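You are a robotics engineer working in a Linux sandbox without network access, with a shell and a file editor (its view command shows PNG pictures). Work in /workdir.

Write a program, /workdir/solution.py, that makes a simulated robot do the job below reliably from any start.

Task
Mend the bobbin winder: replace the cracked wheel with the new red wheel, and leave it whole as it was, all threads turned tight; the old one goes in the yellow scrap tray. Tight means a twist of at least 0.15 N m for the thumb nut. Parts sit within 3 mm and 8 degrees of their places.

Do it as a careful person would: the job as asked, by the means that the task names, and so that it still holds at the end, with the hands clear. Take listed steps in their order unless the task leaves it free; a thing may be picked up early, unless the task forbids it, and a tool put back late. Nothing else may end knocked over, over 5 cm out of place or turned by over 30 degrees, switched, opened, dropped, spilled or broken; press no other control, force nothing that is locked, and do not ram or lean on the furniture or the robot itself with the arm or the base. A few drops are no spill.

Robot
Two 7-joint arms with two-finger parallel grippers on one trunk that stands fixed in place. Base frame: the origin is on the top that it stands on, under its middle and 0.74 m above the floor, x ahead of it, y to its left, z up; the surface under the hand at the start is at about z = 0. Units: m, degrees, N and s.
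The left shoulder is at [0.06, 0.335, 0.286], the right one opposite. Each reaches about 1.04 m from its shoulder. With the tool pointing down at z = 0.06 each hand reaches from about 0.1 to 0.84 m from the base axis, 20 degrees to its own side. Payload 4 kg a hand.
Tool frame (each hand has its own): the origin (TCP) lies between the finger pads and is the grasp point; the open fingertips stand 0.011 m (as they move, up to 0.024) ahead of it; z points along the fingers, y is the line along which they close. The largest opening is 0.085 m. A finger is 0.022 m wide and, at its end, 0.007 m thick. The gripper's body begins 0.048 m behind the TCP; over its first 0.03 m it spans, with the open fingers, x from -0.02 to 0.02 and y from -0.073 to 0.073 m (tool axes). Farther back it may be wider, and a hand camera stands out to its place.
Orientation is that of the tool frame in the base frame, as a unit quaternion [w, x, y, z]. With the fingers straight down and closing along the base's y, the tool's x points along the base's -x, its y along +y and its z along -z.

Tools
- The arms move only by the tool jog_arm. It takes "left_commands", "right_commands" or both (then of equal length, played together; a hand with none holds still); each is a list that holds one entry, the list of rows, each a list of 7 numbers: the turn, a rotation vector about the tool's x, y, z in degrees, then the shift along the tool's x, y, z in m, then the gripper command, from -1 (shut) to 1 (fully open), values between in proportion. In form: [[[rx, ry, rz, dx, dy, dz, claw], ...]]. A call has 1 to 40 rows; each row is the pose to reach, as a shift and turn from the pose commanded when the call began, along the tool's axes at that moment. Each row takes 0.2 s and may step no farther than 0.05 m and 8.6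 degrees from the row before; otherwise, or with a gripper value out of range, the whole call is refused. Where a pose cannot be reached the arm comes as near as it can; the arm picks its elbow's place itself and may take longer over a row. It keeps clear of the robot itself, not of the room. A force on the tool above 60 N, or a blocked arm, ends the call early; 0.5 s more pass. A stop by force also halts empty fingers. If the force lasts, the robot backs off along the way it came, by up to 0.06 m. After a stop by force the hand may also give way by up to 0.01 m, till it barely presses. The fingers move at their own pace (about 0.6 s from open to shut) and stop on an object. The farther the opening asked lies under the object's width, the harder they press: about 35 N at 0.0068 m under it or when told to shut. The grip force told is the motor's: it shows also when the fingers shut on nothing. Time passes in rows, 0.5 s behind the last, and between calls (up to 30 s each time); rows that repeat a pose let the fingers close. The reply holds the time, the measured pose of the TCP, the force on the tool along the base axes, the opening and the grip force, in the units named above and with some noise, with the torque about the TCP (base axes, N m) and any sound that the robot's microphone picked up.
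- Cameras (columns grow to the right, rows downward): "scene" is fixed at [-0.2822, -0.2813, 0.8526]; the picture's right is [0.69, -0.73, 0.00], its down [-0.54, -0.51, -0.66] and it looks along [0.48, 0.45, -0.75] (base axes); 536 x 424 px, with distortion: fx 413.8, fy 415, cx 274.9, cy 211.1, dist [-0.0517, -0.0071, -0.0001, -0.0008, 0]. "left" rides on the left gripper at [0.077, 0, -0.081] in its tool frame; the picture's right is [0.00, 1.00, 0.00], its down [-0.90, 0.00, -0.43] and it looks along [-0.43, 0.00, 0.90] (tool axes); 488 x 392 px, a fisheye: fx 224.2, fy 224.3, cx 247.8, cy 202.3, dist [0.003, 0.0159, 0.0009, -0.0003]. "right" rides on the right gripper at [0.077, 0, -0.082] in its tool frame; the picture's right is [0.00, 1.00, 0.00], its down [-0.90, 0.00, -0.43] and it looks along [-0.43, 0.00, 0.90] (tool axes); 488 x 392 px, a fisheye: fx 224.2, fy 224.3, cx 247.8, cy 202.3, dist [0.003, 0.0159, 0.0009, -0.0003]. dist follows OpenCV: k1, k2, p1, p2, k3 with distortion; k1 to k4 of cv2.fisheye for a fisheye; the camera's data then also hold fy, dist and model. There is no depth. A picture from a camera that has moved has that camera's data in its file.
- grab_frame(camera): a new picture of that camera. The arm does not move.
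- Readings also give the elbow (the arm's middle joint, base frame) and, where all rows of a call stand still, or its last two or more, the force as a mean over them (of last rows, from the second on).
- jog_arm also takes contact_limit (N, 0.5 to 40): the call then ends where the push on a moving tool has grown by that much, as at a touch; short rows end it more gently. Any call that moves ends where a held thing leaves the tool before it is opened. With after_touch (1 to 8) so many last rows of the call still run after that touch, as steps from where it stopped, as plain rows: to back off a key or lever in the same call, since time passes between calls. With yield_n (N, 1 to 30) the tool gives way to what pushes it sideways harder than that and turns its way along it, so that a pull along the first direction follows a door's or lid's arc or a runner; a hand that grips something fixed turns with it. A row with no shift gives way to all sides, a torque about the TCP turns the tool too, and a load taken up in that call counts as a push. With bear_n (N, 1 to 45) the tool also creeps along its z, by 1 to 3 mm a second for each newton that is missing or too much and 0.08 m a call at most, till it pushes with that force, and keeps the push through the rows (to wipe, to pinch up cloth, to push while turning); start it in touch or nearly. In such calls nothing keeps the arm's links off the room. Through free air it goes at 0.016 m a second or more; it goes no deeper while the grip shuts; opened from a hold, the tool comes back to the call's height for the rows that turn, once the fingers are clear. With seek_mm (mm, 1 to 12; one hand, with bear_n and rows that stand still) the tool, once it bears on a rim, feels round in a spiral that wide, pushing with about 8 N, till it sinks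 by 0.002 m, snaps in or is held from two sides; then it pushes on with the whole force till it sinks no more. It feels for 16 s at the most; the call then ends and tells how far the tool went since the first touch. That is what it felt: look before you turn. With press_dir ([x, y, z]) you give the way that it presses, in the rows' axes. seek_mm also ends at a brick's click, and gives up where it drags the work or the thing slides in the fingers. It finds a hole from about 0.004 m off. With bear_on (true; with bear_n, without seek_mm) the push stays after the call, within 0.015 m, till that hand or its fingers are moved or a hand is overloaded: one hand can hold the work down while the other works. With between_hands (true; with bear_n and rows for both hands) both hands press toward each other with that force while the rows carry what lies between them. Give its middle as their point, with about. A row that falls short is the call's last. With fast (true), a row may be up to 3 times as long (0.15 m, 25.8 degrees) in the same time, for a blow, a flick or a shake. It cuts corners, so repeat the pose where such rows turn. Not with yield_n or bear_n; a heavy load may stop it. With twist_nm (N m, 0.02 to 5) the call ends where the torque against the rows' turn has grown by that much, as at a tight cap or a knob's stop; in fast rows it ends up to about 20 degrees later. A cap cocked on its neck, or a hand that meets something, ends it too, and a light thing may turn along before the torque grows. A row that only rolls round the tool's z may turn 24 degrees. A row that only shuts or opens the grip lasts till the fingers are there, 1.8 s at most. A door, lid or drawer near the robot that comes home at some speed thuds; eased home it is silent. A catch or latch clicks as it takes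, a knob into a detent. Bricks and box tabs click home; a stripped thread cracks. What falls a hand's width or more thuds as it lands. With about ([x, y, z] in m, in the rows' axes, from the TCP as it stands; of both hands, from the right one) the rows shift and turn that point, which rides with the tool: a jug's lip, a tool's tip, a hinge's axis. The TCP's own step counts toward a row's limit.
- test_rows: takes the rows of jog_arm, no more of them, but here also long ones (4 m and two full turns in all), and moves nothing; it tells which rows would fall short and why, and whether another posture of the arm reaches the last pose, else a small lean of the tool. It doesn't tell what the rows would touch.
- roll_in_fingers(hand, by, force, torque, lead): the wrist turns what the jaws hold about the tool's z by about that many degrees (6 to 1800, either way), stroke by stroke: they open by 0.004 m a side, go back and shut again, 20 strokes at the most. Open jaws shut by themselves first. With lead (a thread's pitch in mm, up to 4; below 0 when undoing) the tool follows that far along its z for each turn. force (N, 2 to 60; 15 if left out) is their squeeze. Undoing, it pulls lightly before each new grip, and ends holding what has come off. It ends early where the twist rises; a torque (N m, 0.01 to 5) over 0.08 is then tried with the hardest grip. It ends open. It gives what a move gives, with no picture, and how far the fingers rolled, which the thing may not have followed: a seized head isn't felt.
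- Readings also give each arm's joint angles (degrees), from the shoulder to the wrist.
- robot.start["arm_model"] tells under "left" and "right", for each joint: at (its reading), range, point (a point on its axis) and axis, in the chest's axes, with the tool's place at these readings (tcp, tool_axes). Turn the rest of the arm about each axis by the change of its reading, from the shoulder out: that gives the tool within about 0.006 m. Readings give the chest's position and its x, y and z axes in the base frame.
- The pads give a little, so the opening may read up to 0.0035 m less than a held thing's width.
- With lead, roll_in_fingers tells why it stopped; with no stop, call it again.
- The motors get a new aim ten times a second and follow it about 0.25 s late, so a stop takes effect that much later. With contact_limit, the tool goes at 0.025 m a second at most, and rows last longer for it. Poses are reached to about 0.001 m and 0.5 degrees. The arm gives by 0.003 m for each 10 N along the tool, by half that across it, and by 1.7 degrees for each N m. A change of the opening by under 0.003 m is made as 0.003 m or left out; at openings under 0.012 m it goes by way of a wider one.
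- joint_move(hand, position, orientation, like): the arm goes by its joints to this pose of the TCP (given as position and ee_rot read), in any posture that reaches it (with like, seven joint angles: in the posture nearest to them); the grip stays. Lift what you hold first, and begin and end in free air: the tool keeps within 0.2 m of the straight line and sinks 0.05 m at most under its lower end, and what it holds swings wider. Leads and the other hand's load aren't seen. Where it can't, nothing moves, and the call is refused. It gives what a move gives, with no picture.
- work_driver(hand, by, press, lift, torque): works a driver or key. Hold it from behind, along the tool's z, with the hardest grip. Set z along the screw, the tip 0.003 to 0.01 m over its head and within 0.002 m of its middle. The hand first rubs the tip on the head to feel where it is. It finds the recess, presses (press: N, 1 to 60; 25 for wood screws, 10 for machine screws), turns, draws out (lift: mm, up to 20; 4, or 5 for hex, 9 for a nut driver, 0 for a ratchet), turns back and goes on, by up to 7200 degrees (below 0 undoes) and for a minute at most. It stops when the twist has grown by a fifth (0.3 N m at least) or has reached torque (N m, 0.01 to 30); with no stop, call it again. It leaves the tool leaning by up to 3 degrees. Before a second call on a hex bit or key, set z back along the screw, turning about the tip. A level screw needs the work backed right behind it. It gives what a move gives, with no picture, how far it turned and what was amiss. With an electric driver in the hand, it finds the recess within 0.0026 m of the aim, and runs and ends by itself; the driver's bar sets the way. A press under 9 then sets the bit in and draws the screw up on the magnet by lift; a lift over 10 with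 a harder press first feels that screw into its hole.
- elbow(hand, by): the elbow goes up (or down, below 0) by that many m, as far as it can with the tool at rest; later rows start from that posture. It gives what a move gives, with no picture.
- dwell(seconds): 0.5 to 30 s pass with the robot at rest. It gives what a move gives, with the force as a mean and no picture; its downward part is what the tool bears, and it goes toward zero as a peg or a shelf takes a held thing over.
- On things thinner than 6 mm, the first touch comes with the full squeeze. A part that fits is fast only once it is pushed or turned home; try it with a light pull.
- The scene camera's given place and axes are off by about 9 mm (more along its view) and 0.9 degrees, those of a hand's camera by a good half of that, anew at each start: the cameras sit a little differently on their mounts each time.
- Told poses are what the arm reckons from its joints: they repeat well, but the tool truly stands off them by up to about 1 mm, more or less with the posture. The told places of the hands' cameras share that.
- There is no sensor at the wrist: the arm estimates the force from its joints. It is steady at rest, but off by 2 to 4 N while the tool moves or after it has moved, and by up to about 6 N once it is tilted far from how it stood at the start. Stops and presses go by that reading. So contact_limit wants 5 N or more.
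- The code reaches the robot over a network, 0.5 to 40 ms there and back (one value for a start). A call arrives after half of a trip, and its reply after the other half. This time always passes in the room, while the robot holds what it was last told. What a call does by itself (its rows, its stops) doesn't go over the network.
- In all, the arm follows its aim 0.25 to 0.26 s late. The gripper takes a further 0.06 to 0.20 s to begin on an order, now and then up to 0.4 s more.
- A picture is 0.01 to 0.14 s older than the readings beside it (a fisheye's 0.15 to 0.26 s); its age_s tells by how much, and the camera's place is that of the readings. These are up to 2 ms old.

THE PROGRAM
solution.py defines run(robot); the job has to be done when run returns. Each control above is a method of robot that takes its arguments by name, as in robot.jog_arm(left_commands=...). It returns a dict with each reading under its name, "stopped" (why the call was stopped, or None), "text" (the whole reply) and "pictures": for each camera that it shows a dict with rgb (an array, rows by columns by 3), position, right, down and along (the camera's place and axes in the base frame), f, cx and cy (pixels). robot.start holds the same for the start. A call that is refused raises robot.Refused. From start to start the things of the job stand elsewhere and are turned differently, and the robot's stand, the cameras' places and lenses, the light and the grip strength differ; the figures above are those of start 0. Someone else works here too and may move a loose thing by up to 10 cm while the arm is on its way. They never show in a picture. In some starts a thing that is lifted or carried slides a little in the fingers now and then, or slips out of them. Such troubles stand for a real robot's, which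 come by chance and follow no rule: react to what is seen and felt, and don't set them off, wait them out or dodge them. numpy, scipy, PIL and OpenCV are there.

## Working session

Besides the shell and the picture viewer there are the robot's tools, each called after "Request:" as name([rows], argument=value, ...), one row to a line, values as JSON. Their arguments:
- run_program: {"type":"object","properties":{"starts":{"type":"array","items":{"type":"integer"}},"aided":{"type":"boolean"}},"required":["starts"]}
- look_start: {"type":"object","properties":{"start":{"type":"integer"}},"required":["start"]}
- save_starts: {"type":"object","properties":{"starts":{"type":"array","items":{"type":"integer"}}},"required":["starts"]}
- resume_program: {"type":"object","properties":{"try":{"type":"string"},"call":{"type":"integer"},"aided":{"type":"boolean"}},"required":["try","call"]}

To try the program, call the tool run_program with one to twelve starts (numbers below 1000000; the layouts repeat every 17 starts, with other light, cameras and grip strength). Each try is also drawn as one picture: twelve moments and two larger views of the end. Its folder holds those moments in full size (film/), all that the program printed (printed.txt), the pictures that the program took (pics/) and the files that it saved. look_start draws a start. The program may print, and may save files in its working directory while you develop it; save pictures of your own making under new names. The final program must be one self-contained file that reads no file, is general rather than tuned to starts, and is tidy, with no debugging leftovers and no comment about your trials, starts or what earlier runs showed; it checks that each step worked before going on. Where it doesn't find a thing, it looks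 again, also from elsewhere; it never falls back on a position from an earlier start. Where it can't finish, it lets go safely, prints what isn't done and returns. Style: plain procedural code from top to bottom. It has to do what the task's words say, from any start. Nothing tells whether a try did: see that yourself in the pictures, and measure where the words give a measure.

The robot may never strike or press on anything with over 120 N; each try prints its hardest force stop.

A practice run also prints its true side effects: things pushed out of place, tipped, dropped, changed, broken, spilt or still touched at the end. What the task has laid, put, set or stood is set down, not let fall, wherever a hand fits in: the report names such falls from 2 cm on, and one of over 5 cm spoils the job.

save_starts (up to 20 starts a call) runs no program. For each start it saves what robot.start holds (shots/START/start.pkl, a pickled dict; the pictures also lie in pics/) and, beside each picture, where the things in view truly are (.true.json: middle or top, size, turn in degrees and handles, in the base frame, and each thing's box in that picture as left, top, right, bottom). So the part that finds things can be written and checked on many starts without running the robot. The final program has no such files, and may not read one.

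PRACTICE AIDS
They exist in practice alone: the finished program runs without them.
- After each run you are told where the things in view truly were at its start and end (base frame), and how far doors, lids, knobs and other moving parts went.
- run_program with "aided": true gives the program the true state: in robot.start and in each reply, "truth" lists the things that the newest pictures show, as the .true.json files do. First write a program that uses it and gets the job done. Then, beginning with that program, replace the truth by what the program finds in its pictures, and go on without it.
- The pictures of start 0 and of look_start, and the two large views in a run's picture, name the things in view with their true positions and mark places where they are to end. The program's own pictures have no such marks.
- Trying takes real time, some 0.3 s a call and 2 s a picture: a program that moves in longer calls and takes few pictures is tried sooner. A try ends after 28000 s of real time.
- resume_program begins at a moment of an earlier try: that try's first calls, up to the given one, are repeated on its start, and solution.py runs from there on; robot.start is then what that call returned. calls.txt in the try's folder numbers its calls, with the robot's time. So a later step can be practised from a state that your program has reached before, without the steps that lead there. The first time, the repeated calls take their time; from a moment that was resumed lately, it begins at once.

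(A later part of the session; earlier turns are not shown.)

```bash
cd /workdir && cat src/s4_job.py
```

```text
# ---------------------------------------------------------------- getting to know the table

OUTLOOKS = [(0.27, 0.15), (0.38, 0.03), (0.2, 0.08)]
ALL_YAWS = np.arange(0, 360, 15)


def look(arm):
    return make_view(arm.robot.grab_frame(camera=arm.name)["pictures"][arm.name], arm.mount)


def look_round(job, arm, outlook):
    """Three pictures from high over the table, across from the arm's shoulder."""
    side = -np.sign(arm.shoulder[1])
    spot = np.array([outlook[0], side * outlook[1]])
    views = []
    for turn in (80, 0, -80):
        travel(job, arm, np.array([*spot, HIGH, bearing(spot - arm.shoulder[:2]) + side * turn, 0]))
        views.append(look(arm))
    return views


def look_at(job, arm, place, way):
    """A picture of a place from close by and a little to one side, as far as the arm gets there."""
    ticks = np.arange(-0.28, 0.29, 0.04)
    poses = grid(place[0] + ticks, place[1] + ticks, [0.13, 0.16, 0.19], ALL_YAWS[::2], [-25, 0, 25])
    axes = tool_axes(poses)
    cameras = poses[:, :3] + axes @ CAMERA_AT
    x, y, z = np.einsum("ij,ijk->ki", [*place[:2], 0] - cameras, axes)
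    misplaced = np.linalg.norm(cameras - [*(place[:2] + 0.08 * heading(way)), 0.23], axis=1)
    costs = 30 * misplaced + 10 * np.arctan2(x, z) ** 2 + 3 * np.arctan2(y, z) ** 2
    approach(job, arm, poses, costs, WIDE_OPEN, 0, least=0.015)
    return look(arm)


def survey(job):
    """Find the winder and the leaflet that stands near it."""
    for outlook in OUTLOOKS:
        views = look_round(job, job.worker, outlook)
        winder, score = locate(views, WINDER, (0.3, 0, 0, 0), (0.3, 0.6, 0, 180), 0.018)
        if score > 1.33:
            leaflet, score = locate(views, LEAFLET, winder, (0.4, 0.4, 0, 90), 0.03)
            job.places["winder"] = winder
            if score > 0.6:
                job.places["leaflet"] = leaflet
            return views
    raise Stuck("the winder was not found")


def seat_of(winder, name):
    along, z = PARTS[name].seat
    return np.array([*placed(winder, [[along, 0, z]])[0], winder[3]])


def fit_mount(views, winder):
    """The hand camera's error and the winder's place that best explain where its parts show."""
    fit = np.array([0, 0, 0, 0, 0, 0, winder[0], winder[1], np.radians(winder[3])])
    winder_of = lambda fit: np.array([fit[6], fit[7], 0, np.degrees(fit[8])])

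    def misfit(fit):
        misses = []
        for view, name, ray in sightings:
            position, axes = remounted(*view.told, fit[:6])
            seat, ray = seat_of(winder_of(fit), name), axes @ ray
            drop = seat[2] + 0.012 - position[2]
            misses.append((position + ray * drop / ray[2])[:2] - seat[:2])
        return np.concatenate([*misses, fit[:6] * [0.02, 0.02, 0.01, 0.01, 0.01, 0.01]])

    for reach in (0.004, 0.004, 0.002):
        sightings = []
        for view in views:
            view.position, view.axes = remounted(*view.told, fit[:6])
            seen = winder_of(fit)
            if not fit[:6].any():
                seen = locate([view], WINDER, seen, (0.03, 0.03, 0.03, 5), 0.006)[0]
            for name in ("bobbin", "crank", *NUTS):
                place, score = locate([view], PARTS[name].shape, seat_of(seen, name), (reach, reach, 0, 0), 0.002)
                if score > PARTS[name].seen:
                    sightings.append((view, name, (place[:3] + [0, 0, 0.012] - view.position) @ view.axes))
        result = least_squares(misfit, fit, loss="cauchy", f_scale=0.0005)
        fit = result.x
    if np.sum(np.hypot(*result.fun[:-6].reshape(-1, 2).T) < 0.0008) < 8:
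        raise Setback("the winder's parts were not seen well enough")
    return fit[:6], winder_of(fit)


def calibrate(job):
    """Look at the winder from close by, with the wrist turned every way."""
    arm, winder = job.worker, job.places["winder"]
    lengthwise = winder[3] + 180 * (abs(wrist_turn(arm, np.array([*winder, 0]))) > 90)
    side = np.sign(wrist_turn(arm, measured(arm))) or 1
    views = []
    for along, turn in ((-0.05, 90 * side), (0.05, 90 * side), (0, 0), (0.02, -90 * side)):
        changes = np.arange(-60, 61, 15)
        poses = np.array([[*placed(winder, [[along, 0, 0.125]])[0], lengthwise + turn + change, 0]
                          for change in changes])
        if approach(job, arm, poses, abs(changes) / 15, WIDE_OPEN, 0, least=0.005) is not None:
            views.append(look(arm))
    if len(views) < 3:
        raise Setback("the hand could not get over the winder")
    either_way = [locate(views, WINDER, winder + [0, 0, 0, flip], (0.024, 0.024, 0.018, 5), 0.008) for flip in (0, 180)]
    arm.mount, job.places["winder"] = fit_mount(views, best_of(either_way)[0])
    arm.calibrated = True


def map_bare_table(views):
    """For each cell of the table's plane, how far it is to the nearest that is not bare wood."""
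    cells = grid(range(MAP_SIZE[0]), range(MAP_SIZE[1])) * MAP_CELL + MAP_CORNER
    cells = np.pad(cells, ((0, 0), (0, 1))).reshape(*MAP_SIZE, 3)
    wood = [cv2.medianBlur(sample(view, view.colours[WOOD], cells), 3) > 0.5 for view in views]
    return MAP_CELL * cv2.distanceTransform(np.uint8(np.any(wood, axis=0)), cv2.DIST_L2, 5)


# ---------------------------------------------------------------- keeping track of loose things

def search_table(job, views, name, around, reach, tipped=None):
    """The best sighting of a thing on the table near a place, and by how much it counts as seen."""
    thing, blocks = THINGS[name], obstacles(job, [name] if name in PARTS else THINGS)
    shape = tipped or thing.on_table
    place, score = locate(views, shape, (*around[:2], 0, 0), (reach, reach, 0, 180 if tipped else thing.turns),
                          thing.width / 5, lambda places: beside(places, blocks).min(axis=1) > 0.3 * thing.width)
    return place, score - shape.seen


def search_heaps(job, views, name, around, reach):
    """Likewise for a part that lies on or against another thing, without taking that for it."""
    thing = PARTS[name]
    discs = [] if thing.length else [other for other in job.places if other in PARTS and other not in (name, "cover")]
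    blocks = obstacles(job, [name, "leaflet", *(set(discs) - job.seated)])
    blocks = blocks[(blocks[:, 6] < 0.1) & (beside(around, blocks) < 1.5 * reach + thing.shape.radius)]
    blocks = np.vstack([blocks, [9, 9, 0, 0, 0, 0, 0]])
    others = np.reshape([job.places[other][:2] for other in discs], (-1, 2))

    def supported(places):
        points = placed(places, np.vstack([0.5 * thing.rim, thing.rim]))
        lowest = surface_under(points[:, :len(thing.rim)], blocks).min(axis=1)
        highest = surface_under(points, blocks, 0.011).max(axis=1)
        return ((highest > 0) & (places[:, 2] > lowest - 0.004) & (places[:, 2] < highest + 0.004)
                & (cdist(places[:, :2], others).min(axis=1, initial=1) > 0.016))

    place, score = locate(views, thing.on_heap, (*around[:2], 0.03, 0), (reach, reach, 0.03, thing.turns),
                          thing.width / 5, supported)
    place[2] = max(0, place[2])
    return place, score - thing.on_heap.seen


def search_all(job, views, name, around):
    """The best sighting of a thing however it lies: its place, its margin and its tilt."""
    sightings = [(*search_table(job, views, name, around, 0.15), 0)]
    sightings += [(*search_table(job, views, name, around, 0.15, shape), shape.tilt) for shape in THINGS[name].tipped]
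    place, margin, tilt = best_of(sightings)
    if name in PARTS:
        heap = search_heaps(job, views, name, *((place, 0.015) if margin > 0.08 else (around, 0.13)))
        place, margin, tilt = best_of([*sightings, (*heap, 0)])
    upside_down = name in NUTS and not tilt and margin > 0.15 and rate_all(views, COLLAR, place[None], 0)[0] > 0.21
    return place, margin, 180 if upside_down else tilt


def search_far(job, views, name):
    """Where on the whole table a thing seems to be; one that has rolled shows as a lump on what was bare."""
    last, blocks = job.places[name], obstacles(job, [name])
    place, margin = search_table(job, views, name, last, 0.45)
    if margin < 0.1 and THINGS[name].tipped:
        new = lambda places: np.minimum(bare_room(job, places), beside(places, blocks).min(axis=1)) > 0.01
        lump, score = locate(views, THINGS[name].lump, (*last[:2], 0, 0), (0.45, 0.45, 0, 0), 0.005, new)
        place, margin = best_of([(place, margin), (lump, score - 0.9)])
    return place if margin > -0.05 else last


def hunt(job, name):
    """Look for a thing from all round its last place, then from high over the whole table. The
    more setbacks there have been, the better a sighting has to be to end the search. A small part
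    may be half hidden, so a faint sighting is worth a try; a big thing has to show plainly."""
    if not job.active.load:
        use(job, job.worker)
    arm, views, best = job.active, [], (job.places[name], -1.0, 0)
    faintest = 0.15 if THINGS[name].length else -0.15
    for outlook in (None, None, *OUTLOOKS):
        views = look_round(job, arm, outlook) if outlook else views
        around = search_far(job, views, name) if views else job.places[name]
        views = [look_at(job, arm, around, way) for way in job.chance.uniform(0, 120) + np.array([0, 120, 240])]
        best = best_of([best, search_all(job, views, name, around)])
        if best[1] > np.clip(0.08 + 0.03 * job.setbacks, faintest, 0.2):
            break
    if best[1] < faintest:
        raise Stuck(f"the {name} was not found")
    job.places[name], _, job.tilts[name] = best


def find(job, arm, name):
    """Look for a thing from over its last place, to make sure that it is still there."""
    last = job.places[name]
    place, margin = search_table(job, [look(arm)], name, last, 0.03)
    turned = wrap(2 * (place[3] - last[3])) / 2 if name == "cover" else 0
    if margin <= 0 or abs(turned) > 8 or apart(place, last) > (0.01 if arm.calibrated and name in PARTS else 0.018):
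        raise astray(job, name, "is not where it was")
    if arm.calibrated:
        job.places[name] = np.array([*place[:3], last[3] + turned]) if THINGS[name].length else place


def sight(view, name, place, reach):
    """The best sighting of a part very near a place and at its height, and its margin."""
    thing = PARTS[name]
    turn = thing.turns and np.degrees(reach / thing.shape.radius)
    place, score = locate([view], thing.shape, place, (reach, reach, 0, turn), 0.002)
    return place, score - thing.seen


def flat_on_jaws(thing, turn):
    """The nearest turn at which a part's flats lie against the fingers."""
    return thing.grip + thing.facets * round((turn - thing.grip) / thing.facets)


def crank_turn(seen, opening):
    """The crank's rim is six-sided, so the opening tells its skew, and a picture only which way."""
    flat, widened = flat_on_jaws(PARTS["crank"], seen), opening / CRANK_IN_JAWS
    skew = 30 - np.degrees(np.arccos(min(1, widened * np.cos(np.radians(30)))))
    return flat + np.sign(seen - flat) * max(0, skew)


def check_hold(arm):
    """Measure in a picture where the load sits between the fingers."""
    view, load, thing = look(arm), arm.load, PARTS[arm.load.name]
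    upright = arm.rotation.as_matrix() * [1, -1, -1]
    view.position, view.axes = (view.position - arm.position) @ upright, upright.T @ view.axes
    guess = np.array([*(load.offset * [1, -1, -1]), load.turn])
    turn = 2 if thing.length else thing.turns and 15
    place, score = locate([view], thing.shape, guess, (0.009, 0.0005, 0, turn), 0.001)
    lower, lower_score = locate([view], thing.shape, guess - [0, 0, 0.003, 0], (0.009, 0.0005, 0.003, turn), 0.0015)
    if lower_score > score + 0.06:
        place, score = lower, lower_score
    if score > 0.6 * thing.seen:
        load.offset = place[:3] * [1, -1, -1]
        load.turn = crank_turn(place[3], arm.width) if load.name == "crank" else place[3]


# ---------------------------------------------------------------- picking up and setting down

ALL_PITCHES = (0, -8, 8, -16, 16, -24, 24, -32, 32)
PITCH_RANGE = (-32, 50)
TIP_GAP = 0.0025
PIN_GAP, CARRY_LIFT, SEAT_LIFT, LOOK_LIFT = 0.013, 0.03, 0.05, 0.064


def grip_poses(place, width, yaws, pitches, shifts=(0,)):
    """Poses with the fingertips just over the underside of a part, shifted off its middle."""
    poses = grid([place[0]], [place[1]], [place[2] + TIP_GAP], yaws, pitches, shifts)
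    poses, shifts, lean = poses[:, :5], poses[:, 5], np.sin(np.radians(poses[:, 4]))
    poses[:, :2] += (shifts + 0.008 * lean)[:, None] * heading(poses[:, 3])
    poses[:, 2] += 0.009 * abs(lean)
    poses[:, :3] -= tips_ahead(width) * tool_axes(poses)[..., 2]
    return poses


def carrying(load, places, yaws, pitches):
    """Poses that bring a load to each of the places."""
    poses = np.array([[*place[:3], yaw, pitch] for place in places for yaw in yaws for pitch in pitches])
    poses[:, :3] -= tool_axes(poses) @ load.offset
    return poses


def righting_pitch(poses, place, tilt):
    """The pitch to which a hand has to swing so that a tipped part falls flat out of its fingers."""
    return poses[..., 4] + (tilt - 30) * (1 if tilt == 180 else np.cos(np.radians(poses[..., 3] - place[3])))


def approach_grip(job, arm, name, pitches, opening):
    """Go over the best grip on a part. Gives its pose, or None. Where no proper grip fits a small
    part that has gone astray, any grip will do to get it into the open."""
    thing, place, tilt = PARTS[name], job.places[name], job.tilts.get(name, 0)
    shares, facets = np.array([0, -0.2, 0.2, -0.4, 0.4]), thing.facets
    if name in job.seated:
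        pitches, shares = [0], shares[:1]
    elif tilt:
        pitches = ALL_PITCHES
    if 0 < tilt < 180 or (name in job.seated and name not in NUTS):
        facets = 180
    turns = ALL_YAWS if name in job.lost and not thing.length else ALL_YAWS[ALL_YAWS % facets == 0]
    turn, _, share = grid(turns, pitches, shares).T
    yaws = place[3] - (0 if tilt else job.turns[name]) + turns
    poses = grip_poses(place, thing.width, yaws, pitches, shares * thing.shape.radius)
    costs = 2 * abs(share) + 25 * (turn % facets > 0)
    if tilt:
        wanted = righting_pitch(poses, place, tilt)
        swing = np.clip(wanted, *PITCH_RANGE)
        costs += (swing / 30) ** 2 + abs(wanted - swing) / 6
    elif thing.turns and name not in job.seated:
        costs += abs(wrap(turn)) / 30
    return approach(job, arm, poses, costs, opening, SEAT_LIFT if name in job.seated else LOOK_LIFT, [name], -0.002)


def held_square(arm, name):
    return abs(arm.width - PARTS[name].width) < 0.004


def feel_down(job, arm, pose):
    for _ in range(2):
        if arm.position[2] > pose[2] + 0.003:
            feel(job, arm, at_height(pose, min(arm.position[2], pose[2] + 0.003)), pose, 8)


def close_on(job, arm, name, pose, opening):
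    """Feel down round a part and grip it. Fingers that land on a neighbour try a step to each side."""
    move(job, arm, [raised(pose, 0.025)])
    feel_down(job, arm, pose)
< truncated lines 305-522 >
...(arm, [centred, pose], turn=16)])
    if follow(job, arm, poses, 0.036):
        raise Setback("the hand was blocked at a thumb nut")


def stroke(job, arm, name, middle, way, unscrewed, **options):
    """Turn a nut by one stroke, up (way 1) or down (-1). Tells how far, and if it was stopped."""
    start = nut_pose(job, name, middle - way * STROKE / 2, unscrewed)
    end = nut_pose(job, name, middle + way * STROKE / 2, unscrewed + way * STROKE)
    regrip(job, arm, start)
    stopped = follow(job, arm, np.vstack([start, path(arm, [start, end], turn=16)]), 0, free=False, **options)
    if not held_square(arm, name):
        raise astray(job, name, "is not on its stud")
    return abs(wrap(measured(arm)[3] - start[3])), stopped


def lifts_off(job, arm):
    """Pull lightly at the nut in the fingers."""
    here = measured(arm)
    feel(job, arm, here, raised(here, 0.011), 7)
    return arm.position[2] > here[2] + 0.005


def unscrew(job, arm, name, pose):
    """Undo a nut until it comes off its stud."""
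    middle = stroke_middle(job, arm, pose)
    limit = job.threaded[name] + 2 * THREAD_TURN
    while job.threaded[name] < limit:
        job.threaded[name] += stroke(job, arm, name, middle, 1, job.threaded[name])[0]
        if job.threaded[name] > THREAD_TURN + STROKE / 2:
            resting = arm.position[2]
            if lifts_off(job, arm):
                hold(job, arm, name, job.seats[name] + [0, 0, THREAD_LENGTH + arm.position[2] - resting, 0], 0)
                del job.threaded[name]
                return
    raise Stuck(f"the {name} does not come off")


def start_thread(job, arm, name):
    """Stand the nut in the hand on its stud and turn it until the thread holds it."""
    on_tip = job.seats[name] + [0, 0, THREAD_LENGTH, 0]
    pose = approach(job, arm, carrying(arm.load, [on_tip], ALL_YAWS, [0]), 0, PARTS[name].width, 0.003 + PIN_GAP)
    if pose is None:
        raise Setback(f"the {name}'s stud is out of reach")
    middle = stroke_middle(job, arm, pose)
    yaws = middle + np.linspace(0.5, -0.5, 20) * STROKE
    for attempt in range(3):
        move(job, arm, [raised(carrying(arm.load, [on_tip], yaws[:1], [0])[0], 0.003 + PIN_GAP)])
        check_hold(arm)
        pose = carrying(arm.load, [on_tip], yaws[:1], [0])[0]
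        move(job, arm, [raised(pose, 0.011)], step=0.015)
        feel(job, arm, raised(pose, 0.006), raised(pose, -0.005), 5, 0.001)
        if attempt or arm.position[2] > pose[2] + 0.0012:
            seek(job, arm, 5)
        follow(job, arm, carrying(arm.load, [load_place(arm)], yaws[1:], [0]), free=False, bear_n=4)
        if not lifts_off(job, arm):
            let_go(job, arm, 0.036, job.seats[name])
            job.threaded[name] = THREAD_TURN - STROKE
            job.seated.add(name)
            return
    park(job, arm, arm)
    raise Setback(f"the {name} did not take the thread")


def twist_reaches(job, arm, name, middle, torque):
    regrip(job, arm, nut_pose(job, name, middle + STROKE / 4, 0))
    reply = arm.robot.roll_in_fingers(hand=arm.name, by=60, force=25, torque=torque, lead=1000 * THREAD_PITCH)
    take_reading(arm, reply, 1)
    arm.opening = arm.width
    return "torque asked" in (reply["stopped"] or "")


def tighten(job, arm, name, middle):
    """If a nut has come down on the cover, draw it up hard. Tells whether it then is tight."""
    if not twist_reaches(job, arm, name, middle, 0.18):
        return False
    twist_reaches(job, arm, name, middle, 0.32)
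    return twist_reaches(job, arm, name, middle, 0.19)


def screw_down(job, arm, name):
    """Run a nut down its thread and tighten it."""
    if np.linalg.norm(arm.position - nut_pose(job, name, 0, job.threaded[name])[:3]) > 0.012:
        pose = approach_grip(job, arm, name, [0], 0.038)
        if pose is None:
            raise Setback(f"the {name} is out of reach")
        feel(job, arm, raised(pose, 0.008), raised(pose, 0.006), 8)
    middle = stroke_middle(job, arm, measured(arm))
    while job.threaded[name] > -THREAD_TURN / 2:
        turned, stopped = stroke(job, arm, name, middle, -1, job.threaded[name], twist_nm=0.2)
        job.threaded[name] -= turned
        nearly_down = job.threaded[name] < (2 * STROKE if stopped else -2 * STROKE)
        if nearly_down and tighten(job, arm, name, middle):
            job.threaded[name] = 0
            move(job, arm, [raised(measured(arm), SEAT_LIFT)], step=0.015)
            return
    raise Stuck(f"the {name} does not get tight")


# ---------------------------------------------------------------- the steps of the job

def seek(job, arm, force):
    """Let the part in the hand feel round for its pin."""
    jog(arm, still_rows(arm, 2), 1, bear_n=force, seek_mm=3)
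    check_load(job, arm)


def push_home(job, arm, pose, engages):
    """Lower a part onto its pin. Tells how far it stays over its seat."""
    move(job, arm, [raised(pose, engages + 0.006)], step=0.015)
    here = pose
    for attempt in range(3):
        start = at_height(here, min(arm.position[2], pose[2] + engages + 0.003))
        feel(job, arm, start, at_height(here, pose[2] - 0.004), 6, 0.002)
        if arm.position[2] > pose[2] + 0.002 and attempt < 2:
            before = arm.position[2]
            seek(job, arm, 7)
            if attempt and arm.position[2] > before - 0.001:
                break
        if arm.position[2] < pose[2] + 0.002:
            break
        here = measured(arm)
    return arm.position[2] - pose[2]


def put_on(job, arm, name):
    """Slide the part in the hand onto its pin and make sure that it sits."""
    thing, seat, lift = PARTS[name], job.seats[name], PARTS[name].engages + PIN_GAP
    if thing.turns:
        changes = np.array([0] if thing.length else [0, -60, 60, -120, 120, 180])
        yaws, costs = seat[3] - arm.load.turn + changes, abs(changes) / 10
    else:
        yaws, costs = seat[3] + np.array([0, 180]), 0
    pose = approach(job, arm, carrying(arm.load, [seat], yaws, [0]), costs, thing.width, lift, least=-0.005)
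    if pose is None:
        park(job, arm, arm)
        raise Setback(f"the seat of the {name} is out of reach")
    facing = pose[3] + arm.load.turn
    for twist in (0, 20, -20) if name == "crank" else (0, 0, 0):
        check_hold(arm)
        yaw = facing - arm.load.turn if thing.turns else pose[3]
        pose = carrying(arm.load, [seat], [yaw + twist], [0])[0]
        short = push_home(job, arm, pose, thing.engages)
        if short < min(0.006, thing.engages - 0.005):
            break
        feel(job, arm, measured(arm), at_height(measured(arm), pose[2] + thing.engages + 0.004), 16, 0.003)
        move(job, arm, [raised(pose, lift)], step=0.015)
    else:
        park(job, arm, arm)
        raise Setback(f"the {name} did not go onto its pin")
    if twist:
        back_and_centred = yaw + twist * np.array([*np.linspace(0.8, -0.4, 7), -0.2, 0])
        follow(job, arm, carrying(arm.load, [load_place(arm)], back_and_centred, [0]), free=False)
    let_go(job, arm, thing.width + 0.014, np.array([*seat[:3], facing]))
    move(job, arm, [raised(pose, SEAT_LIFT)], step=0.015)
    place, margin = sight(look(arm), name, job.places[name], 0.006)
    off = apart(place, seat)
    if (margin > 0.1 and off > 0.0035) if short < 0.002 else (margin < 0 or off > 0.0015):
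        raise astray(job, name, "does not sit right")
    job.seated.add(name)


def in_tray(job, name):
    return beside(job.places[name], blocks_of("tray", job.places["tray"])[:1])[0] < -0.01


def put_in_tray(job, arm):
    """Set the wheel in the hand down in the tray. Tells False if this hand cannot reach it."""
    load, planned = arm.load, job.places["tray"]
    places = placed(planned, grid([0, -0.012, 0.012, -0.022, 0.022], [0, -0.012, 0.012], [TRAY_FLOOR]))
    poses = carrying(load, places, ALL_YAWS, load.pitch + np.array([0, -7, 7, -14, 14, -21, 21]))
    poses[:, 2] += 0.017 * abs(np.sin(np.radians(poses[:, 4] - load.pitch)))
    room = clearance(poses, hand_balls(arm, 0.044), blocks_of("tray", planned)[1:])
    poses, room = poses[room > 0.004], room[room > 0.004]
    costs = abs(poses[:, 4] - load.pitch) / 10 - 200 * np.minimum(room, 0.014)
    pose = approach(job, arm, poses, costs, 0.044, 0.045, ["tray"], 0.008)
    if pose is None:
        return False
    find(job, arm, "tray")
    pose[:2] += job.places["tray"][:2] - planned[:2]
    set_down(job, arm, pose, TRAY_FLOOR, 0.009)
    find(job, arm, "tray")
    if not in_tray(job, load.name):
        raise astray(job, load.name, "is not in the tray")
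    return True


def take_off(job, name):
    """Set a part aside. A cover that finds no room goes back on its pins while room is made."""
    fetch(job, name)
    try:
        park(job, job.worker, job.worker)
    except NoRoom:
        if name == "cover":
            put_on(job, job.worker, name)
            make_room(job, name)
        raise


def make_room(job, name):
    """Look where the loose parts are now, and move those that lie on the spot kept for a part."""
    loose = [other for other in PARTS if other not in job.seated]
    for other in loose:
        hunt(job, other)
    job.blocked.clear()
    for other in loose:
        if name in job.reserved and beside(job.places[other], job.reserved[name])[0] < PARTS[other].width / 2 + 0.025:
            persist(job, take_off, (other,))


def scrap(job, name):
    """Bring a part to the tray; where one hand cannot, it sets the part down for the other."""
    for _ in range(6):
        arms = [job.worker, job.helper] if job.active is job.worker else [job.helper, job.worker]
        if "tray" in job.lost:
            hunt(job, "tray")
            job.lost.discard("tray")
        if not job.active.load and not take(job, name, [(arm, ALL_PITCHES) for arm in arms]):
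            if in_tray(job, name):
                return
            break
        if job.active.load.askew:
            park(job, job.active, job.active)
            continue
        if put_in_tray(job, job.active):
            return
        taker = job.helper if job.active is job.worker else job.worker
        park(job, job.active, taker)
        job.taken += blocks_of(name, job.places[name])
        use(job, taker)
    raise Setback(f"neither hand can bring the {name} to the tray")


def put_back(job, name):
    if name not in job.threaded:
        fetch(job, name)
        (start_thread if name in NUTS else put_on)(job, job.worker, name)
    if name in NUTS:
        screw_down(job, job.worker, name)


def get_ready(job):
    """Clear the idle hand away, learn where everything is, and keep room for what needs it."""
    for arm, yaw in ((job.helper, job.helper.home[3]), (job.worker, measured(job.worker)[3])):
        raise_elbow(job, arm, 0.02)
        rise(job, arm, arm.home[2])
        move(job, arm, [np.array([*arm.home[:3], yaw, 0])])
    surveyor, views = job.worker, survey(job)
    spans = [apart(seat_of(job.places["winder"], name), surveyor.shoulder) for name in NUTS]
    if min(spans) < 0.25 or max(spans) > 0.71:
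        job.worker, job.helper = job.helper, job.worker
        use(job, job.worker)
    calibrate(job)
    winder = job.places["winder"]
    job.seats = {name: seat_of(winder, name) for name in PARTS}
    job.seated = set(PARTS) - {"red wheel"}
    job.places.update({name: job.seats[name] for name in job.seated})
    for view in views:
        view.position, view.axes = remounted(*view.told, surveyor.mount)
    if "leaflet" in job.places:
        job.places["leaflet"] = locate(views, LEAFLET, job.places["leaflet"], (0.03, 0.03, 0, 4), 0.008)[0]
        job.taken = [block(job.places["leaflet"], 0, 0.3, 0.215, 0.2, 0, 0)]
    job.bare = map_bare_table(views)
    for name in ("tray", "red wheel"):
        job.places[name], margin = search_table(job, views, name, winder, 0.45)
        if margin <= 0:
            hunt(job, name)
    if np.isinf(lean_needed(job, job.worker, job.places["tray"][None], [0, 16, -16])[0]):
        reserve(job, "cracked wheel", job.helper)
    reserve(job, "cover", job.worker)


STEPS = [
    ("find the winder, the red wheel and the tray", get_ready, ()),
    *[(f"take off the {name}", take_off, (name,)) for name in ("bobbin", "crank", *NUTS, "cover")],
    ("put the cracked wheel in the tray", scrap, ("cracked wheel",)),
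    *[(f"fit the {name}", put_back, (name,)) for name in ("red wheel", "cover", *NUTS, "crank", "bobbin")]]


def free_hand(job, arm):
    """After a setback, open fingers that have shut on nothing and lift the arm off the work."""
    if not arm.load and not arm.opening:
        grip(job, arm, min(WIDE_OPEN, arm.width + 0.012))
    raise_elbow(job, arm)
    rise(job, arm, 0.12)


def persist(job, step, arguments):
    """Do a step, and after a setback take it up again from how things then are."""
    for job.setbacks in range(10):
        try:
            if job.setbacks:
                free_hand(job, job.active)
            return step(job, *arguments)
        except (Setback, job.active.robot.Refused) as setback:
            print(f"Setback: {setback}.")
            trouble = setback
    raise Stuck(str(trouble))


def lower_and_let_go(job, arm):
    here = measured(arm)
    if feel(job, arm, here, at_height(here, 0.01), 8, 0.004):
        let_go(job, arm, arm.width + 0.012, load_place(arm))
        rise(job, arm, arm.position[2] + SEAT_LIFT)


def clear_hands(job):
    """Set down whatever is still held and take the hand away from the work."""
    arm = job.active
    for action in (lambda: free_hand(job, arm),
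                   lambda: arm.load and park(job, arm, job.worker),
                   lambda: arm.load and lower_and_let_go(job, arm),
                   lambda: go_home(job, arm)):
        try:
            action()
        except (Setback, arm.robot.Refused) as trouble:
            print(f"While clearing the hands: {trouble}")


def run(robot):
    worker, helper = sorted((make_arm(robot, name) for name in SHOULDERS), key=lambda arm: abs(arm.position[1]))
    outward, ahead = np.sign(helper.shoulder[1]), bearing(worker.position - worker.shoulder)
    helper.home = np.array([0.315, 0.585 * outward, 0.4, 45 * outward, 0])
    worker.home = np.array([*(worker.shoulder[:2] + 0.5 * heading(ahead)), HIGH, ahead, 0])
    job = SimpleNamespace(
        worker=worker, helper=helper, active=worker, places={}, seats={}, seated=set(), lost=set(), tilts={},
        turns={name: thing.grip for name, thing in PARTS.items()}, threaded={name: 0 for name in NUTS},
        taken=[], blocked=[], reserved={}, bare=None, setbacks=0, chance=np.random.default_rng(0))
    for index, (_, step, arguments) in enumerate(STEPS):
        try:
            persist(job, step, arguments)
        except Stuck as trouble:
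            clear_hands(job)
            print(f"Stopped because {trouble}. Not done: " + "; ".join(what for what, _, _ in STEPS[index:]) + ".")
            return
    clear_hands(job)
    print("The winder is mended and the cracked wheel is in the tray.")
```

View /workdir/runs/037_start2024/film.png

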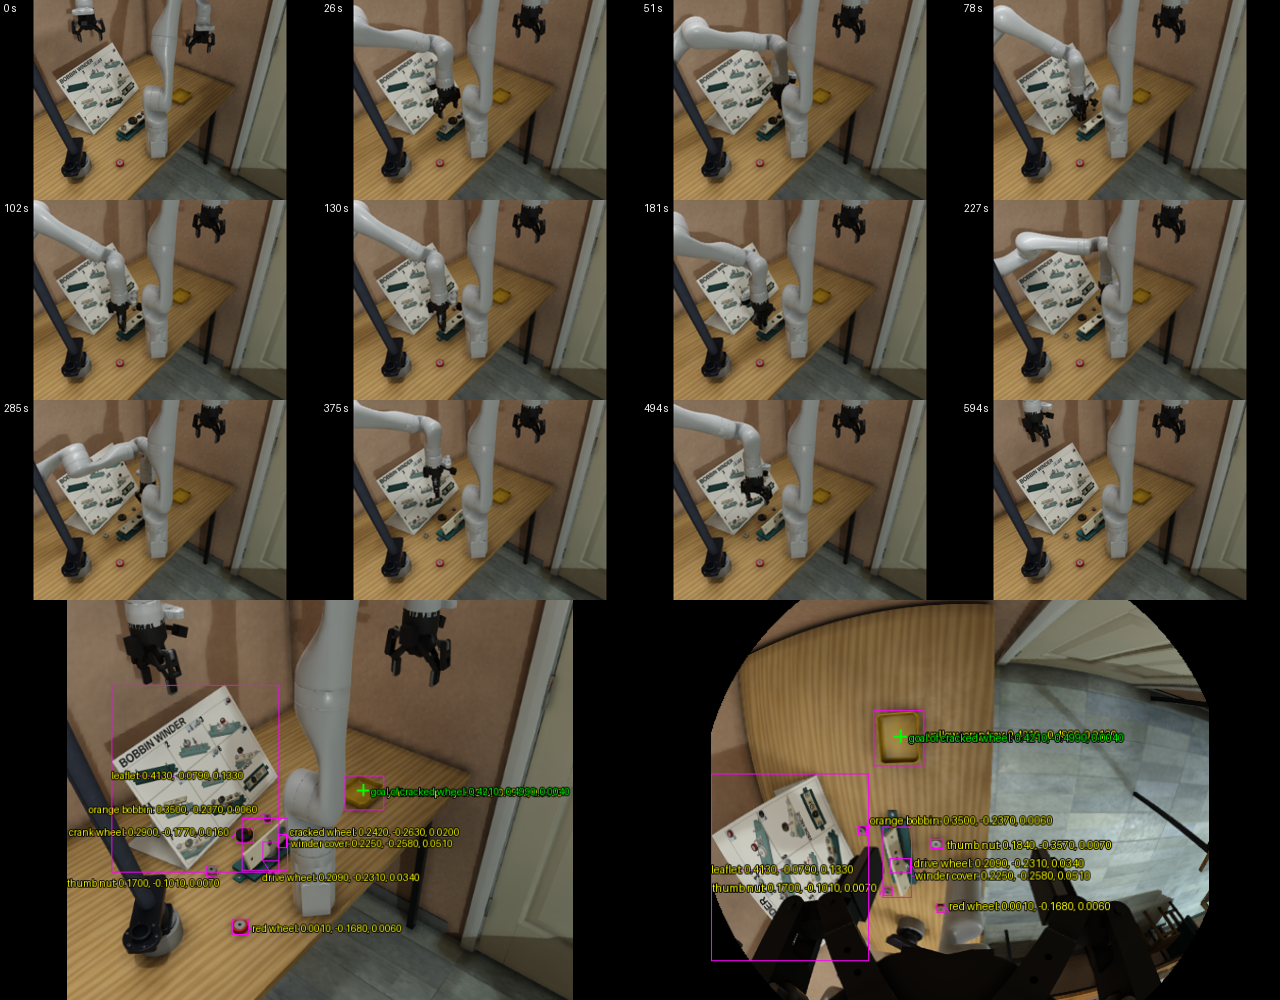

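```bash
cd /workdir && sed -n 300,525p src/s4_job.py
```

```text
def close_on(job, arm, name, pose, opening):
    """Feel down round a part and grip it. Fingers that land on a neighbour try a step to each side."""
    move(job, arm, [raised(pose, 0.025)])
    feel_down(job, arm, pose)
    for step in (0.005, -0.005, 0):
        if name in job.lost and arm.position[2] > pose[2] + 0.003:
            over, aside = raised(measured(arm), 0.004), pose + [*(step * heading(pose[3])), 0, 0, 0]
            feel(job, arm, over, at_height(aside, over[2]), 8, 0.003)
            feel_down(job, arm, aside)
    if pose[2] + 0.003 < arm.position[2] < pose[2] + 0.006:
        move(job, arm, [raised(measured(arm), 0.001)])
    if arm.position[2] < pose[2] + 0.007:
        grip(job, arm, 0)
    if arm.opening or not (arm.width > EMPTY if name in job.lost else held_square(arm, name)):
        grip(job, arm, opening)
        if name in job.threaded:
            raise Setback(f"the fingers did not close on the {name}")
        raise astray(job, name, "was not between the fingers")


def pick(job, arm, name, pitches):
    """Take a part up, unscrewing it if need be. Tells False if this hand cannot get at it."""
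    use(job, arm)
    thing, planned = PARTS[name], job.places[name]
    opening = thing.width + (0.012 if name in job.threaded else 0.016 if arm.calibrated else 0.02)
    pose = approach_grip(job, arm, name, pitches, opening)
    if pose is None:
        return False
    if name not in job.seated | job.lost:
        find(job, arm, name)
    place = job.places[name]
    pose[:2] += place[:2] - planned[:2]
    pose[3] += place[3] - planned[3] if thing.length else 0
    close_on(job, arm, name, pose, opening)
    if name in job.threaded:
        unscrew(job, arm, name, pose)
    else:
        hold(job, arm, name, place, pose[4])
        pull_free(job, arm, place, opening)
    lift = CARRY_LIFT + arm.load.droop
    if name in job.seated:
        job.seated.remove(name)
        job.turns[name], lift = arm.load.turn, thing.engages + PIN_GAP
    move(job, arm, [at_height(pose_of(*arm.aim), pose[2] + lift)], step=0.012)
    return True


def hold(job, arm, name, place, pitch):
    """Note that the hand now has the part that was at the place, centred by the jaws. A part that
    lay tipped, or on or against another, sits askew: it has to be set down and taken afresh."""
    thing, tilt = PARTS[name], job.tilts.pop(name, 0)
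    del job.places[name]
    turn = flat_on_jaws(thing, wrap(place[3] - measured(arm)[3]))
    heaped = place[2] > 0.002 or beside(placed(place, thing.rim), obstacles(job)).min() < 0.002
    askew = name in job.lost and (heaped or tilt > 0 or not held_square(arm, name))
    point, droop = place[:3], 0.005 + askew * (0.005 + thing.length / 10)
    if tilt:
        point, droop = point + [0, 0, thing.width / 2 * np.sin(np.radians(tilt))], thing.width / 2 + 0.01
        pitch = np.clip(righting_pitch(measured(arm), place, tilt), *PITCH_RANGE)
    offset = arm.rotation.inv().apply(point - arm.position) * [1, 0, 1]
    arm.load = SimpleNamespace(name=name, offset=offset, turn=turn, pitch=pitch, askew=askew, droop=droop)
    job.lost.discard(name)


def pull_free(job, arm, place, opening):
    """Ease a part off its pin, if it may be on one."""
    name, here = arm.load.name, measured(arm)
    if name in job.seated or arm.load.askew:
        if feel(job, arm, here, raised(here, PARTS[name].engages + 0.003), 16, 0.003):
            feel(job, arm, here, here, 8)
            let_go(job, arm, opening, place)
            raise Setback(f"the {name} did not come off") if name in job.seated else astray(job, name, "is caught")


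def let_go(job, arm, opening, place):
    job.places[arm.load.name], arm.load = place, None
    grip(job, arm, opening)


def take(job, name, ways):
    """Pick a part up in the first of the ways (arm, pitches) that can. Tells whether one could."""
    if name in job.lost:
        hunt(job, name)
    return any(pick(job, arm, name, pitches) for arm, pitches in ways)


def set_down(job, arm, pose, floor, play):
    """Lower the load at the pose until it rests on something, and let go of it."""
    name, leeway = arm.load.name, arm.load.droop + 0.004
    for _ in range(3):
        touched = feel(job, arm, at_height(pose, min(arm.position[2], pose[2] + leeway)), raised(pose, -0.008), 6)
        if arm.position[2] < pose[2] + leeway:
            break
    place = load_place(arm)
    if not touched or arm.position[2] > pose[2] + leeway:
        job.blocked += blocks_of(name, place)
        raise Setback(f"there was no footing for the {name}")
    place[2] = floor
    let_go(job, arm, PARTS[name].width + play, place)
    move(job, arm, [raised(pose, SEAT_LIFT)], step=0.015)


def lean_needed(job, arm, places, pitches):
    """The least of the pitches with which a hand can grip at each place, with reach to spare."""
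    outward, pitches = bearing(places[:, :2] - arm.shoulder[:2]), np.array(pitches)[:, None]
    poses = np.zeros((2, len(pitches), len(places), 5))
    poses[..., :2] = places[:, :2] + np.array([-0.01, 0.01])[:, None, None, None] * heading(outward)
    poses[..., 2], poses[..., 3], poses[..., 4] = 0.026, outward, pitches
    reached = (in_reach(job, arm, poses) & in_reach(job, arm, raised(poses, LOOK_LIFT))).all(axis=0)
    return np.where(reached, abs(pitches), np.inf).min(axis=0)


def parking_poses(job, arm, load, taker):
    """Poses that set a load on bare table in the taker's reach, and their costs. The working hand
    wants it near its seat, and the helping hand near the tray."""
    thing, winder = PARTS[load.name], job.places["winder"]
    ticks = np.arange(-0.36, 0.361, 0.015)
    places = grid(winder[0] + ticks, winder[1] + ticks, [0], winder[3] + ALL_YAWS)
    leans = lean_needed(job, taker, places, [0] if taker is job.worker else ALL_PITCHES[:7])
    usable = np.isfinite(leans) & (bare_room(job, places) > thing.width / 2 + 0.015)
    places, leans, rims = places[usable], leans[usable], placed(places[usable], thing.rim)
    kept = [row for name, rows in job.reserved.items() if name != load.name for row in rows]
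    blocks = np.vstack([obstacles(job), *job.taken, *job.blocked, *kept])
    room = np.minimum(bare_room(job, rims), beside(rims, blocks).min(axis=-1)).min(axis=-1)
    poses = np.column_stack([places - [0, 0, 0, load.turn], np.full(len(places), load.pitch)])
    poses[:, :3] -= tool_axes(poses) @ load.offset
    near = job.seats[load.name] if taker is job.worker else job.places["tray"]
    turns = abs(wrist_turn(arm, poses) - wrist_turn(arm, measured(arm)))
    costs = (8 * np.hypot(*(places[:, :2] - near[:2]).T) - 60 * np.minimum(room, 0.032) + leans / 30
             + 20 * np.maximum(0, 0.03 - places[:, 0]) + turns / 300)
    return poses[room > 0.015], costs[room > 0.015]


def reserve(job, name, taker):
    """Keep the best spot for a part free of the parts that come off before it."""
    load = SimpleNamespace(name=name, offset=np.array([0, 0, 0.025]), turn=0, pitch=0)
    poses, costs = parking_poses(job, job.worker, load, taker)
    for pose in ranked(job, job.worker, poses, costs, PARTS[name].width + 0.016, LOOK_LIFT, least=0.008)[:1]:
        job.reserved[name] = blocks_of(name, np.array([*pose[:2], 0, pose[3]]))


def park(job, arm, taker):
    """Set the load on bare table. A hand that cannot swing a tipped part upright swings it part way."""
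    load = arm.load
    for load.pitch in load.pitch * np.array([1, 0.85, 0.7, 0.4, 0] if load.askew else [1]):
        poses, costs = parking_poses(job, arm, load, taker)
        pose = approach(job, arm, poses, costs, PARTS[load.name].width + 0.016, CARRY_LIFT + load.droop, least=0.008)
        if pose is not None:
            break
    else:
        raise NoRoom(f"there is no room to set the {load.name} down")
    set_down(job, arm, pose, 0, 0.014)
    job.reserved.pop(load.name, None)
    if load.askew:
        job.lost.add(load.name)


def slide_clear(job, arm, name):
    """Press shut fingers on a part that lies flat on the table with no room to grip it, and slide
    it away from its neighbours. Tells whether the hand got to it."""
    thing, place = PARTS[name], job.places[name]
    if place[2] > 0.003 or thing.height > 0.02 or job.tilts.get(name):
        return False
    use(job, arm)
    steps = np.pad(0.025 * heading(ALL_YAWS), ((0, 0), (0, 3)))
    rooms = beside(placed(place + steps[:, :4], thing.rim), obstacles(job, [name])).min(axis=(1, 2))
    poses = grip_poses(place + [0, 0, thing.height, 0], 0, ALL_YAWS, ALL_PITCHES[:5])
    pose = approach(job, arm, poses, 0, 0, CARRY_LIFT, [name], 0.003)
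    if pose is None:
        return False
    job.lost.add(name)
    if feel(job, arm, raised(pose, 0.004), raised(pose, -0.008), 6):
        here = measured(arm)
        follow(job, arm, path(arm, [here, here + steps[rooms.argmax()]], 0.003), free=False, bear_n=8)
    rise(job, arm, pose[2] + CARRY_LIFT)
    return True


def fetch(job, name):
    """Get a part level into the working hand, by way of a handier spot if it lies awkwardly."""
    ways = [(job.worker, [0]), (job.worker, ALL_PITCHES), (job.helper, ALL_PITCHES)]
    for _ in range(7):
        arm = job.active
        if arm.load and arm is job.worker and not arm.load.pitch and not arm.load.askew:
            return
        if arm.load:
            park(job, arm, job.worker)
        elif not (take(job, name, ways) or slide_clear(job, job.worker, name)):
            break
    raise Setback(f"the {name} could not be brought within reach")


# ---------------------------------------------------------------- the thumb nuts

STROKE = 150
THREAD_TURN = 360 * THREAD_LENGTH / THREAD_PITCH


def stroke_middle(job, arm, pose):
    """The yaw about which the hand can swing a whole stroke at a nut."""
    balls, blocks = hand_balls(arm, 0.038), obstacles(job)
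    outward = pose[3] - wrist_turn(arm, pose)
    sweeps = [grid(*pose[:3, None], outward + offset + np.linspace(-0.5, 0.5, 11) * (STROKE + 10), [0])
              for offset in (0, -20, 20, -40, 40, -60, 60)]
    sweeps.sort(key=lambda sweep: -min(0.025, clearance(sweep, balls[balls[:, 3] > 0.02], blocks).min()))
    for sweep in sweeps:
        if robot_agrees(arm, [sweep[0], sweep[-1]]):
            return sweep[5, 3]
    raise Setback("there is no room to turn a thumb nut")


def nut_pose(job, name, yaw, unscrewed):
    """The grip on a nut that is so many degrees up its thread."""
    lift = THREAD_PITCH * np.clip(unscrewed, 0, THREAD_TURN) / 360
    return raised(grip_poses(job.seats[name], PARTS[name].width, [yaw], [0])[0], lift)


def regrip(job, arm, pose):
    """Open round a nut and swing to the pose."""
    here = pose_of(*arm.aim)
    centred = np.array([*pose[:3], here[3], 0])
    poses = np.vstack([path(arm, [here, centred], 0.003), path(arm, [centred, pose], turn=16)])
    if follow(job, arm, poses, 0.036):
        raise Setback("the hand was blocked at a thumb nut")
```

```bash
cd /workdir && ls runs/037_start2024/pics | tr '\n' ' '; sed -n 120,188p runs/037_start2024/calls.txt | tr '\n' ';'
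```

```text
000_left.json 000_left.png 000_right.json 000_right.png 000_scene.json 000_scene.png 011_left.json 011_left.png 015_left.json 015_left.png 020_left.json 020_left.png 024_left.json 024_left.png 027_left.json 027_left.png 032_left.json 032_left.png 036_left.json 036_left.png 198_left.json 198_left.png 201_left.json 201_left.png 204_left.json 204_left.png 209_left.json 209_left.png 212_left.json 212_left.png 215_left.json 215_left.png 219_left.json 219_left.png 223_left.json 223_left.png 227_left.json 227_left.png 233_left.json 233_left.png 236_left.json 236_left.png 239_left.json 239_left.png 243_left.json 243_left.png 247_left.json 247_left.png 251_left.json 251_left.png 255_left.json 255_left.png 260_left.json 260_left.png 263_left.json 263_left.png 267_left.json 267_left.png 271_left.json 271_left.png 275_left.json 275_left.png 280_left.json 280_left.png 283_left.json 283_left.png 286_left.json 286_left.png 120 240.3 s jog_arm;121 243.7 s jog_arm;122 247.3 s jog_arm;123 250.8 s jog_arm;124 254.0 s jog_arm;125 257.2 s jog_arm;126 260.6 s jog_arm;127 264.0 s jog_arm;128 267.4 s jog_arm;129 271.3 s jog_arm;130 274.6 s jog_arm;131 278.0 s jog_arm;132 281.4 s jog_arm;133 284.9 s jog_arm;134 288.1 s jog_arm;135 291.3 s jog_arm;136 294.5 s jog_arm;137 298.0 s jog_arm;138 301.2 s jog_arm;139 304.6 s jog_arm;140 307.8 s jog_arm;141 311.3 s jog_arm;142 313.6 s jog_arm;143 314.5 s jog_arm;144 314.8 s test_rows;145 316.4 s jog_arm;146 317.8 s elbow;147 319.3 s jog_arm;148 323.1 s jog_arm;149 324.0 s jog_arm;150 325.5 s jog_arm;151 325.6 s test_rows;152 327.5 s jog_arm;153 328.4 s jog_arm;154 330.5 s jog_arm;155 332.1 s jog_arm;156 334.8 s jog_arm;157 335.9 s jog_arm;158 337.1 s jog_arm;159 337.3 s test_rows;160 339.9 s jog_arm;161 341.6 s jog_arm;162 341.7 s grab_frame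;163 341.9 s test_rows;164 343.4 s jog_arm;165 343.4 s grab_frame;166 343.6 s test_rows;167 345.2 s jog_arm;168 345.2 s grab_frame;169 375.2 s test_rows;170 377.5 s jog_arm;171 378.7 s elbow;172 378.7 s grab_frame;173 378.9 s test_rows;174 381.2 s jog_arm;175 381.3 s grab_frame;176 381.5 s test_rows;177 383.4 s jog_arm;178 383.4 s grab_frame;179 409.6 s test_rows;180 411.8 s jog_arm;181 411.8 s grab_frame;182 411.9 s test_rows;183 413.8 s jog_arm;184 415.7 s jog_arm;185 415.7 s grab_frame;186 415.8 s test_rows;187 417.7 s jog_arm;188 419.6 s jog_arm;
```

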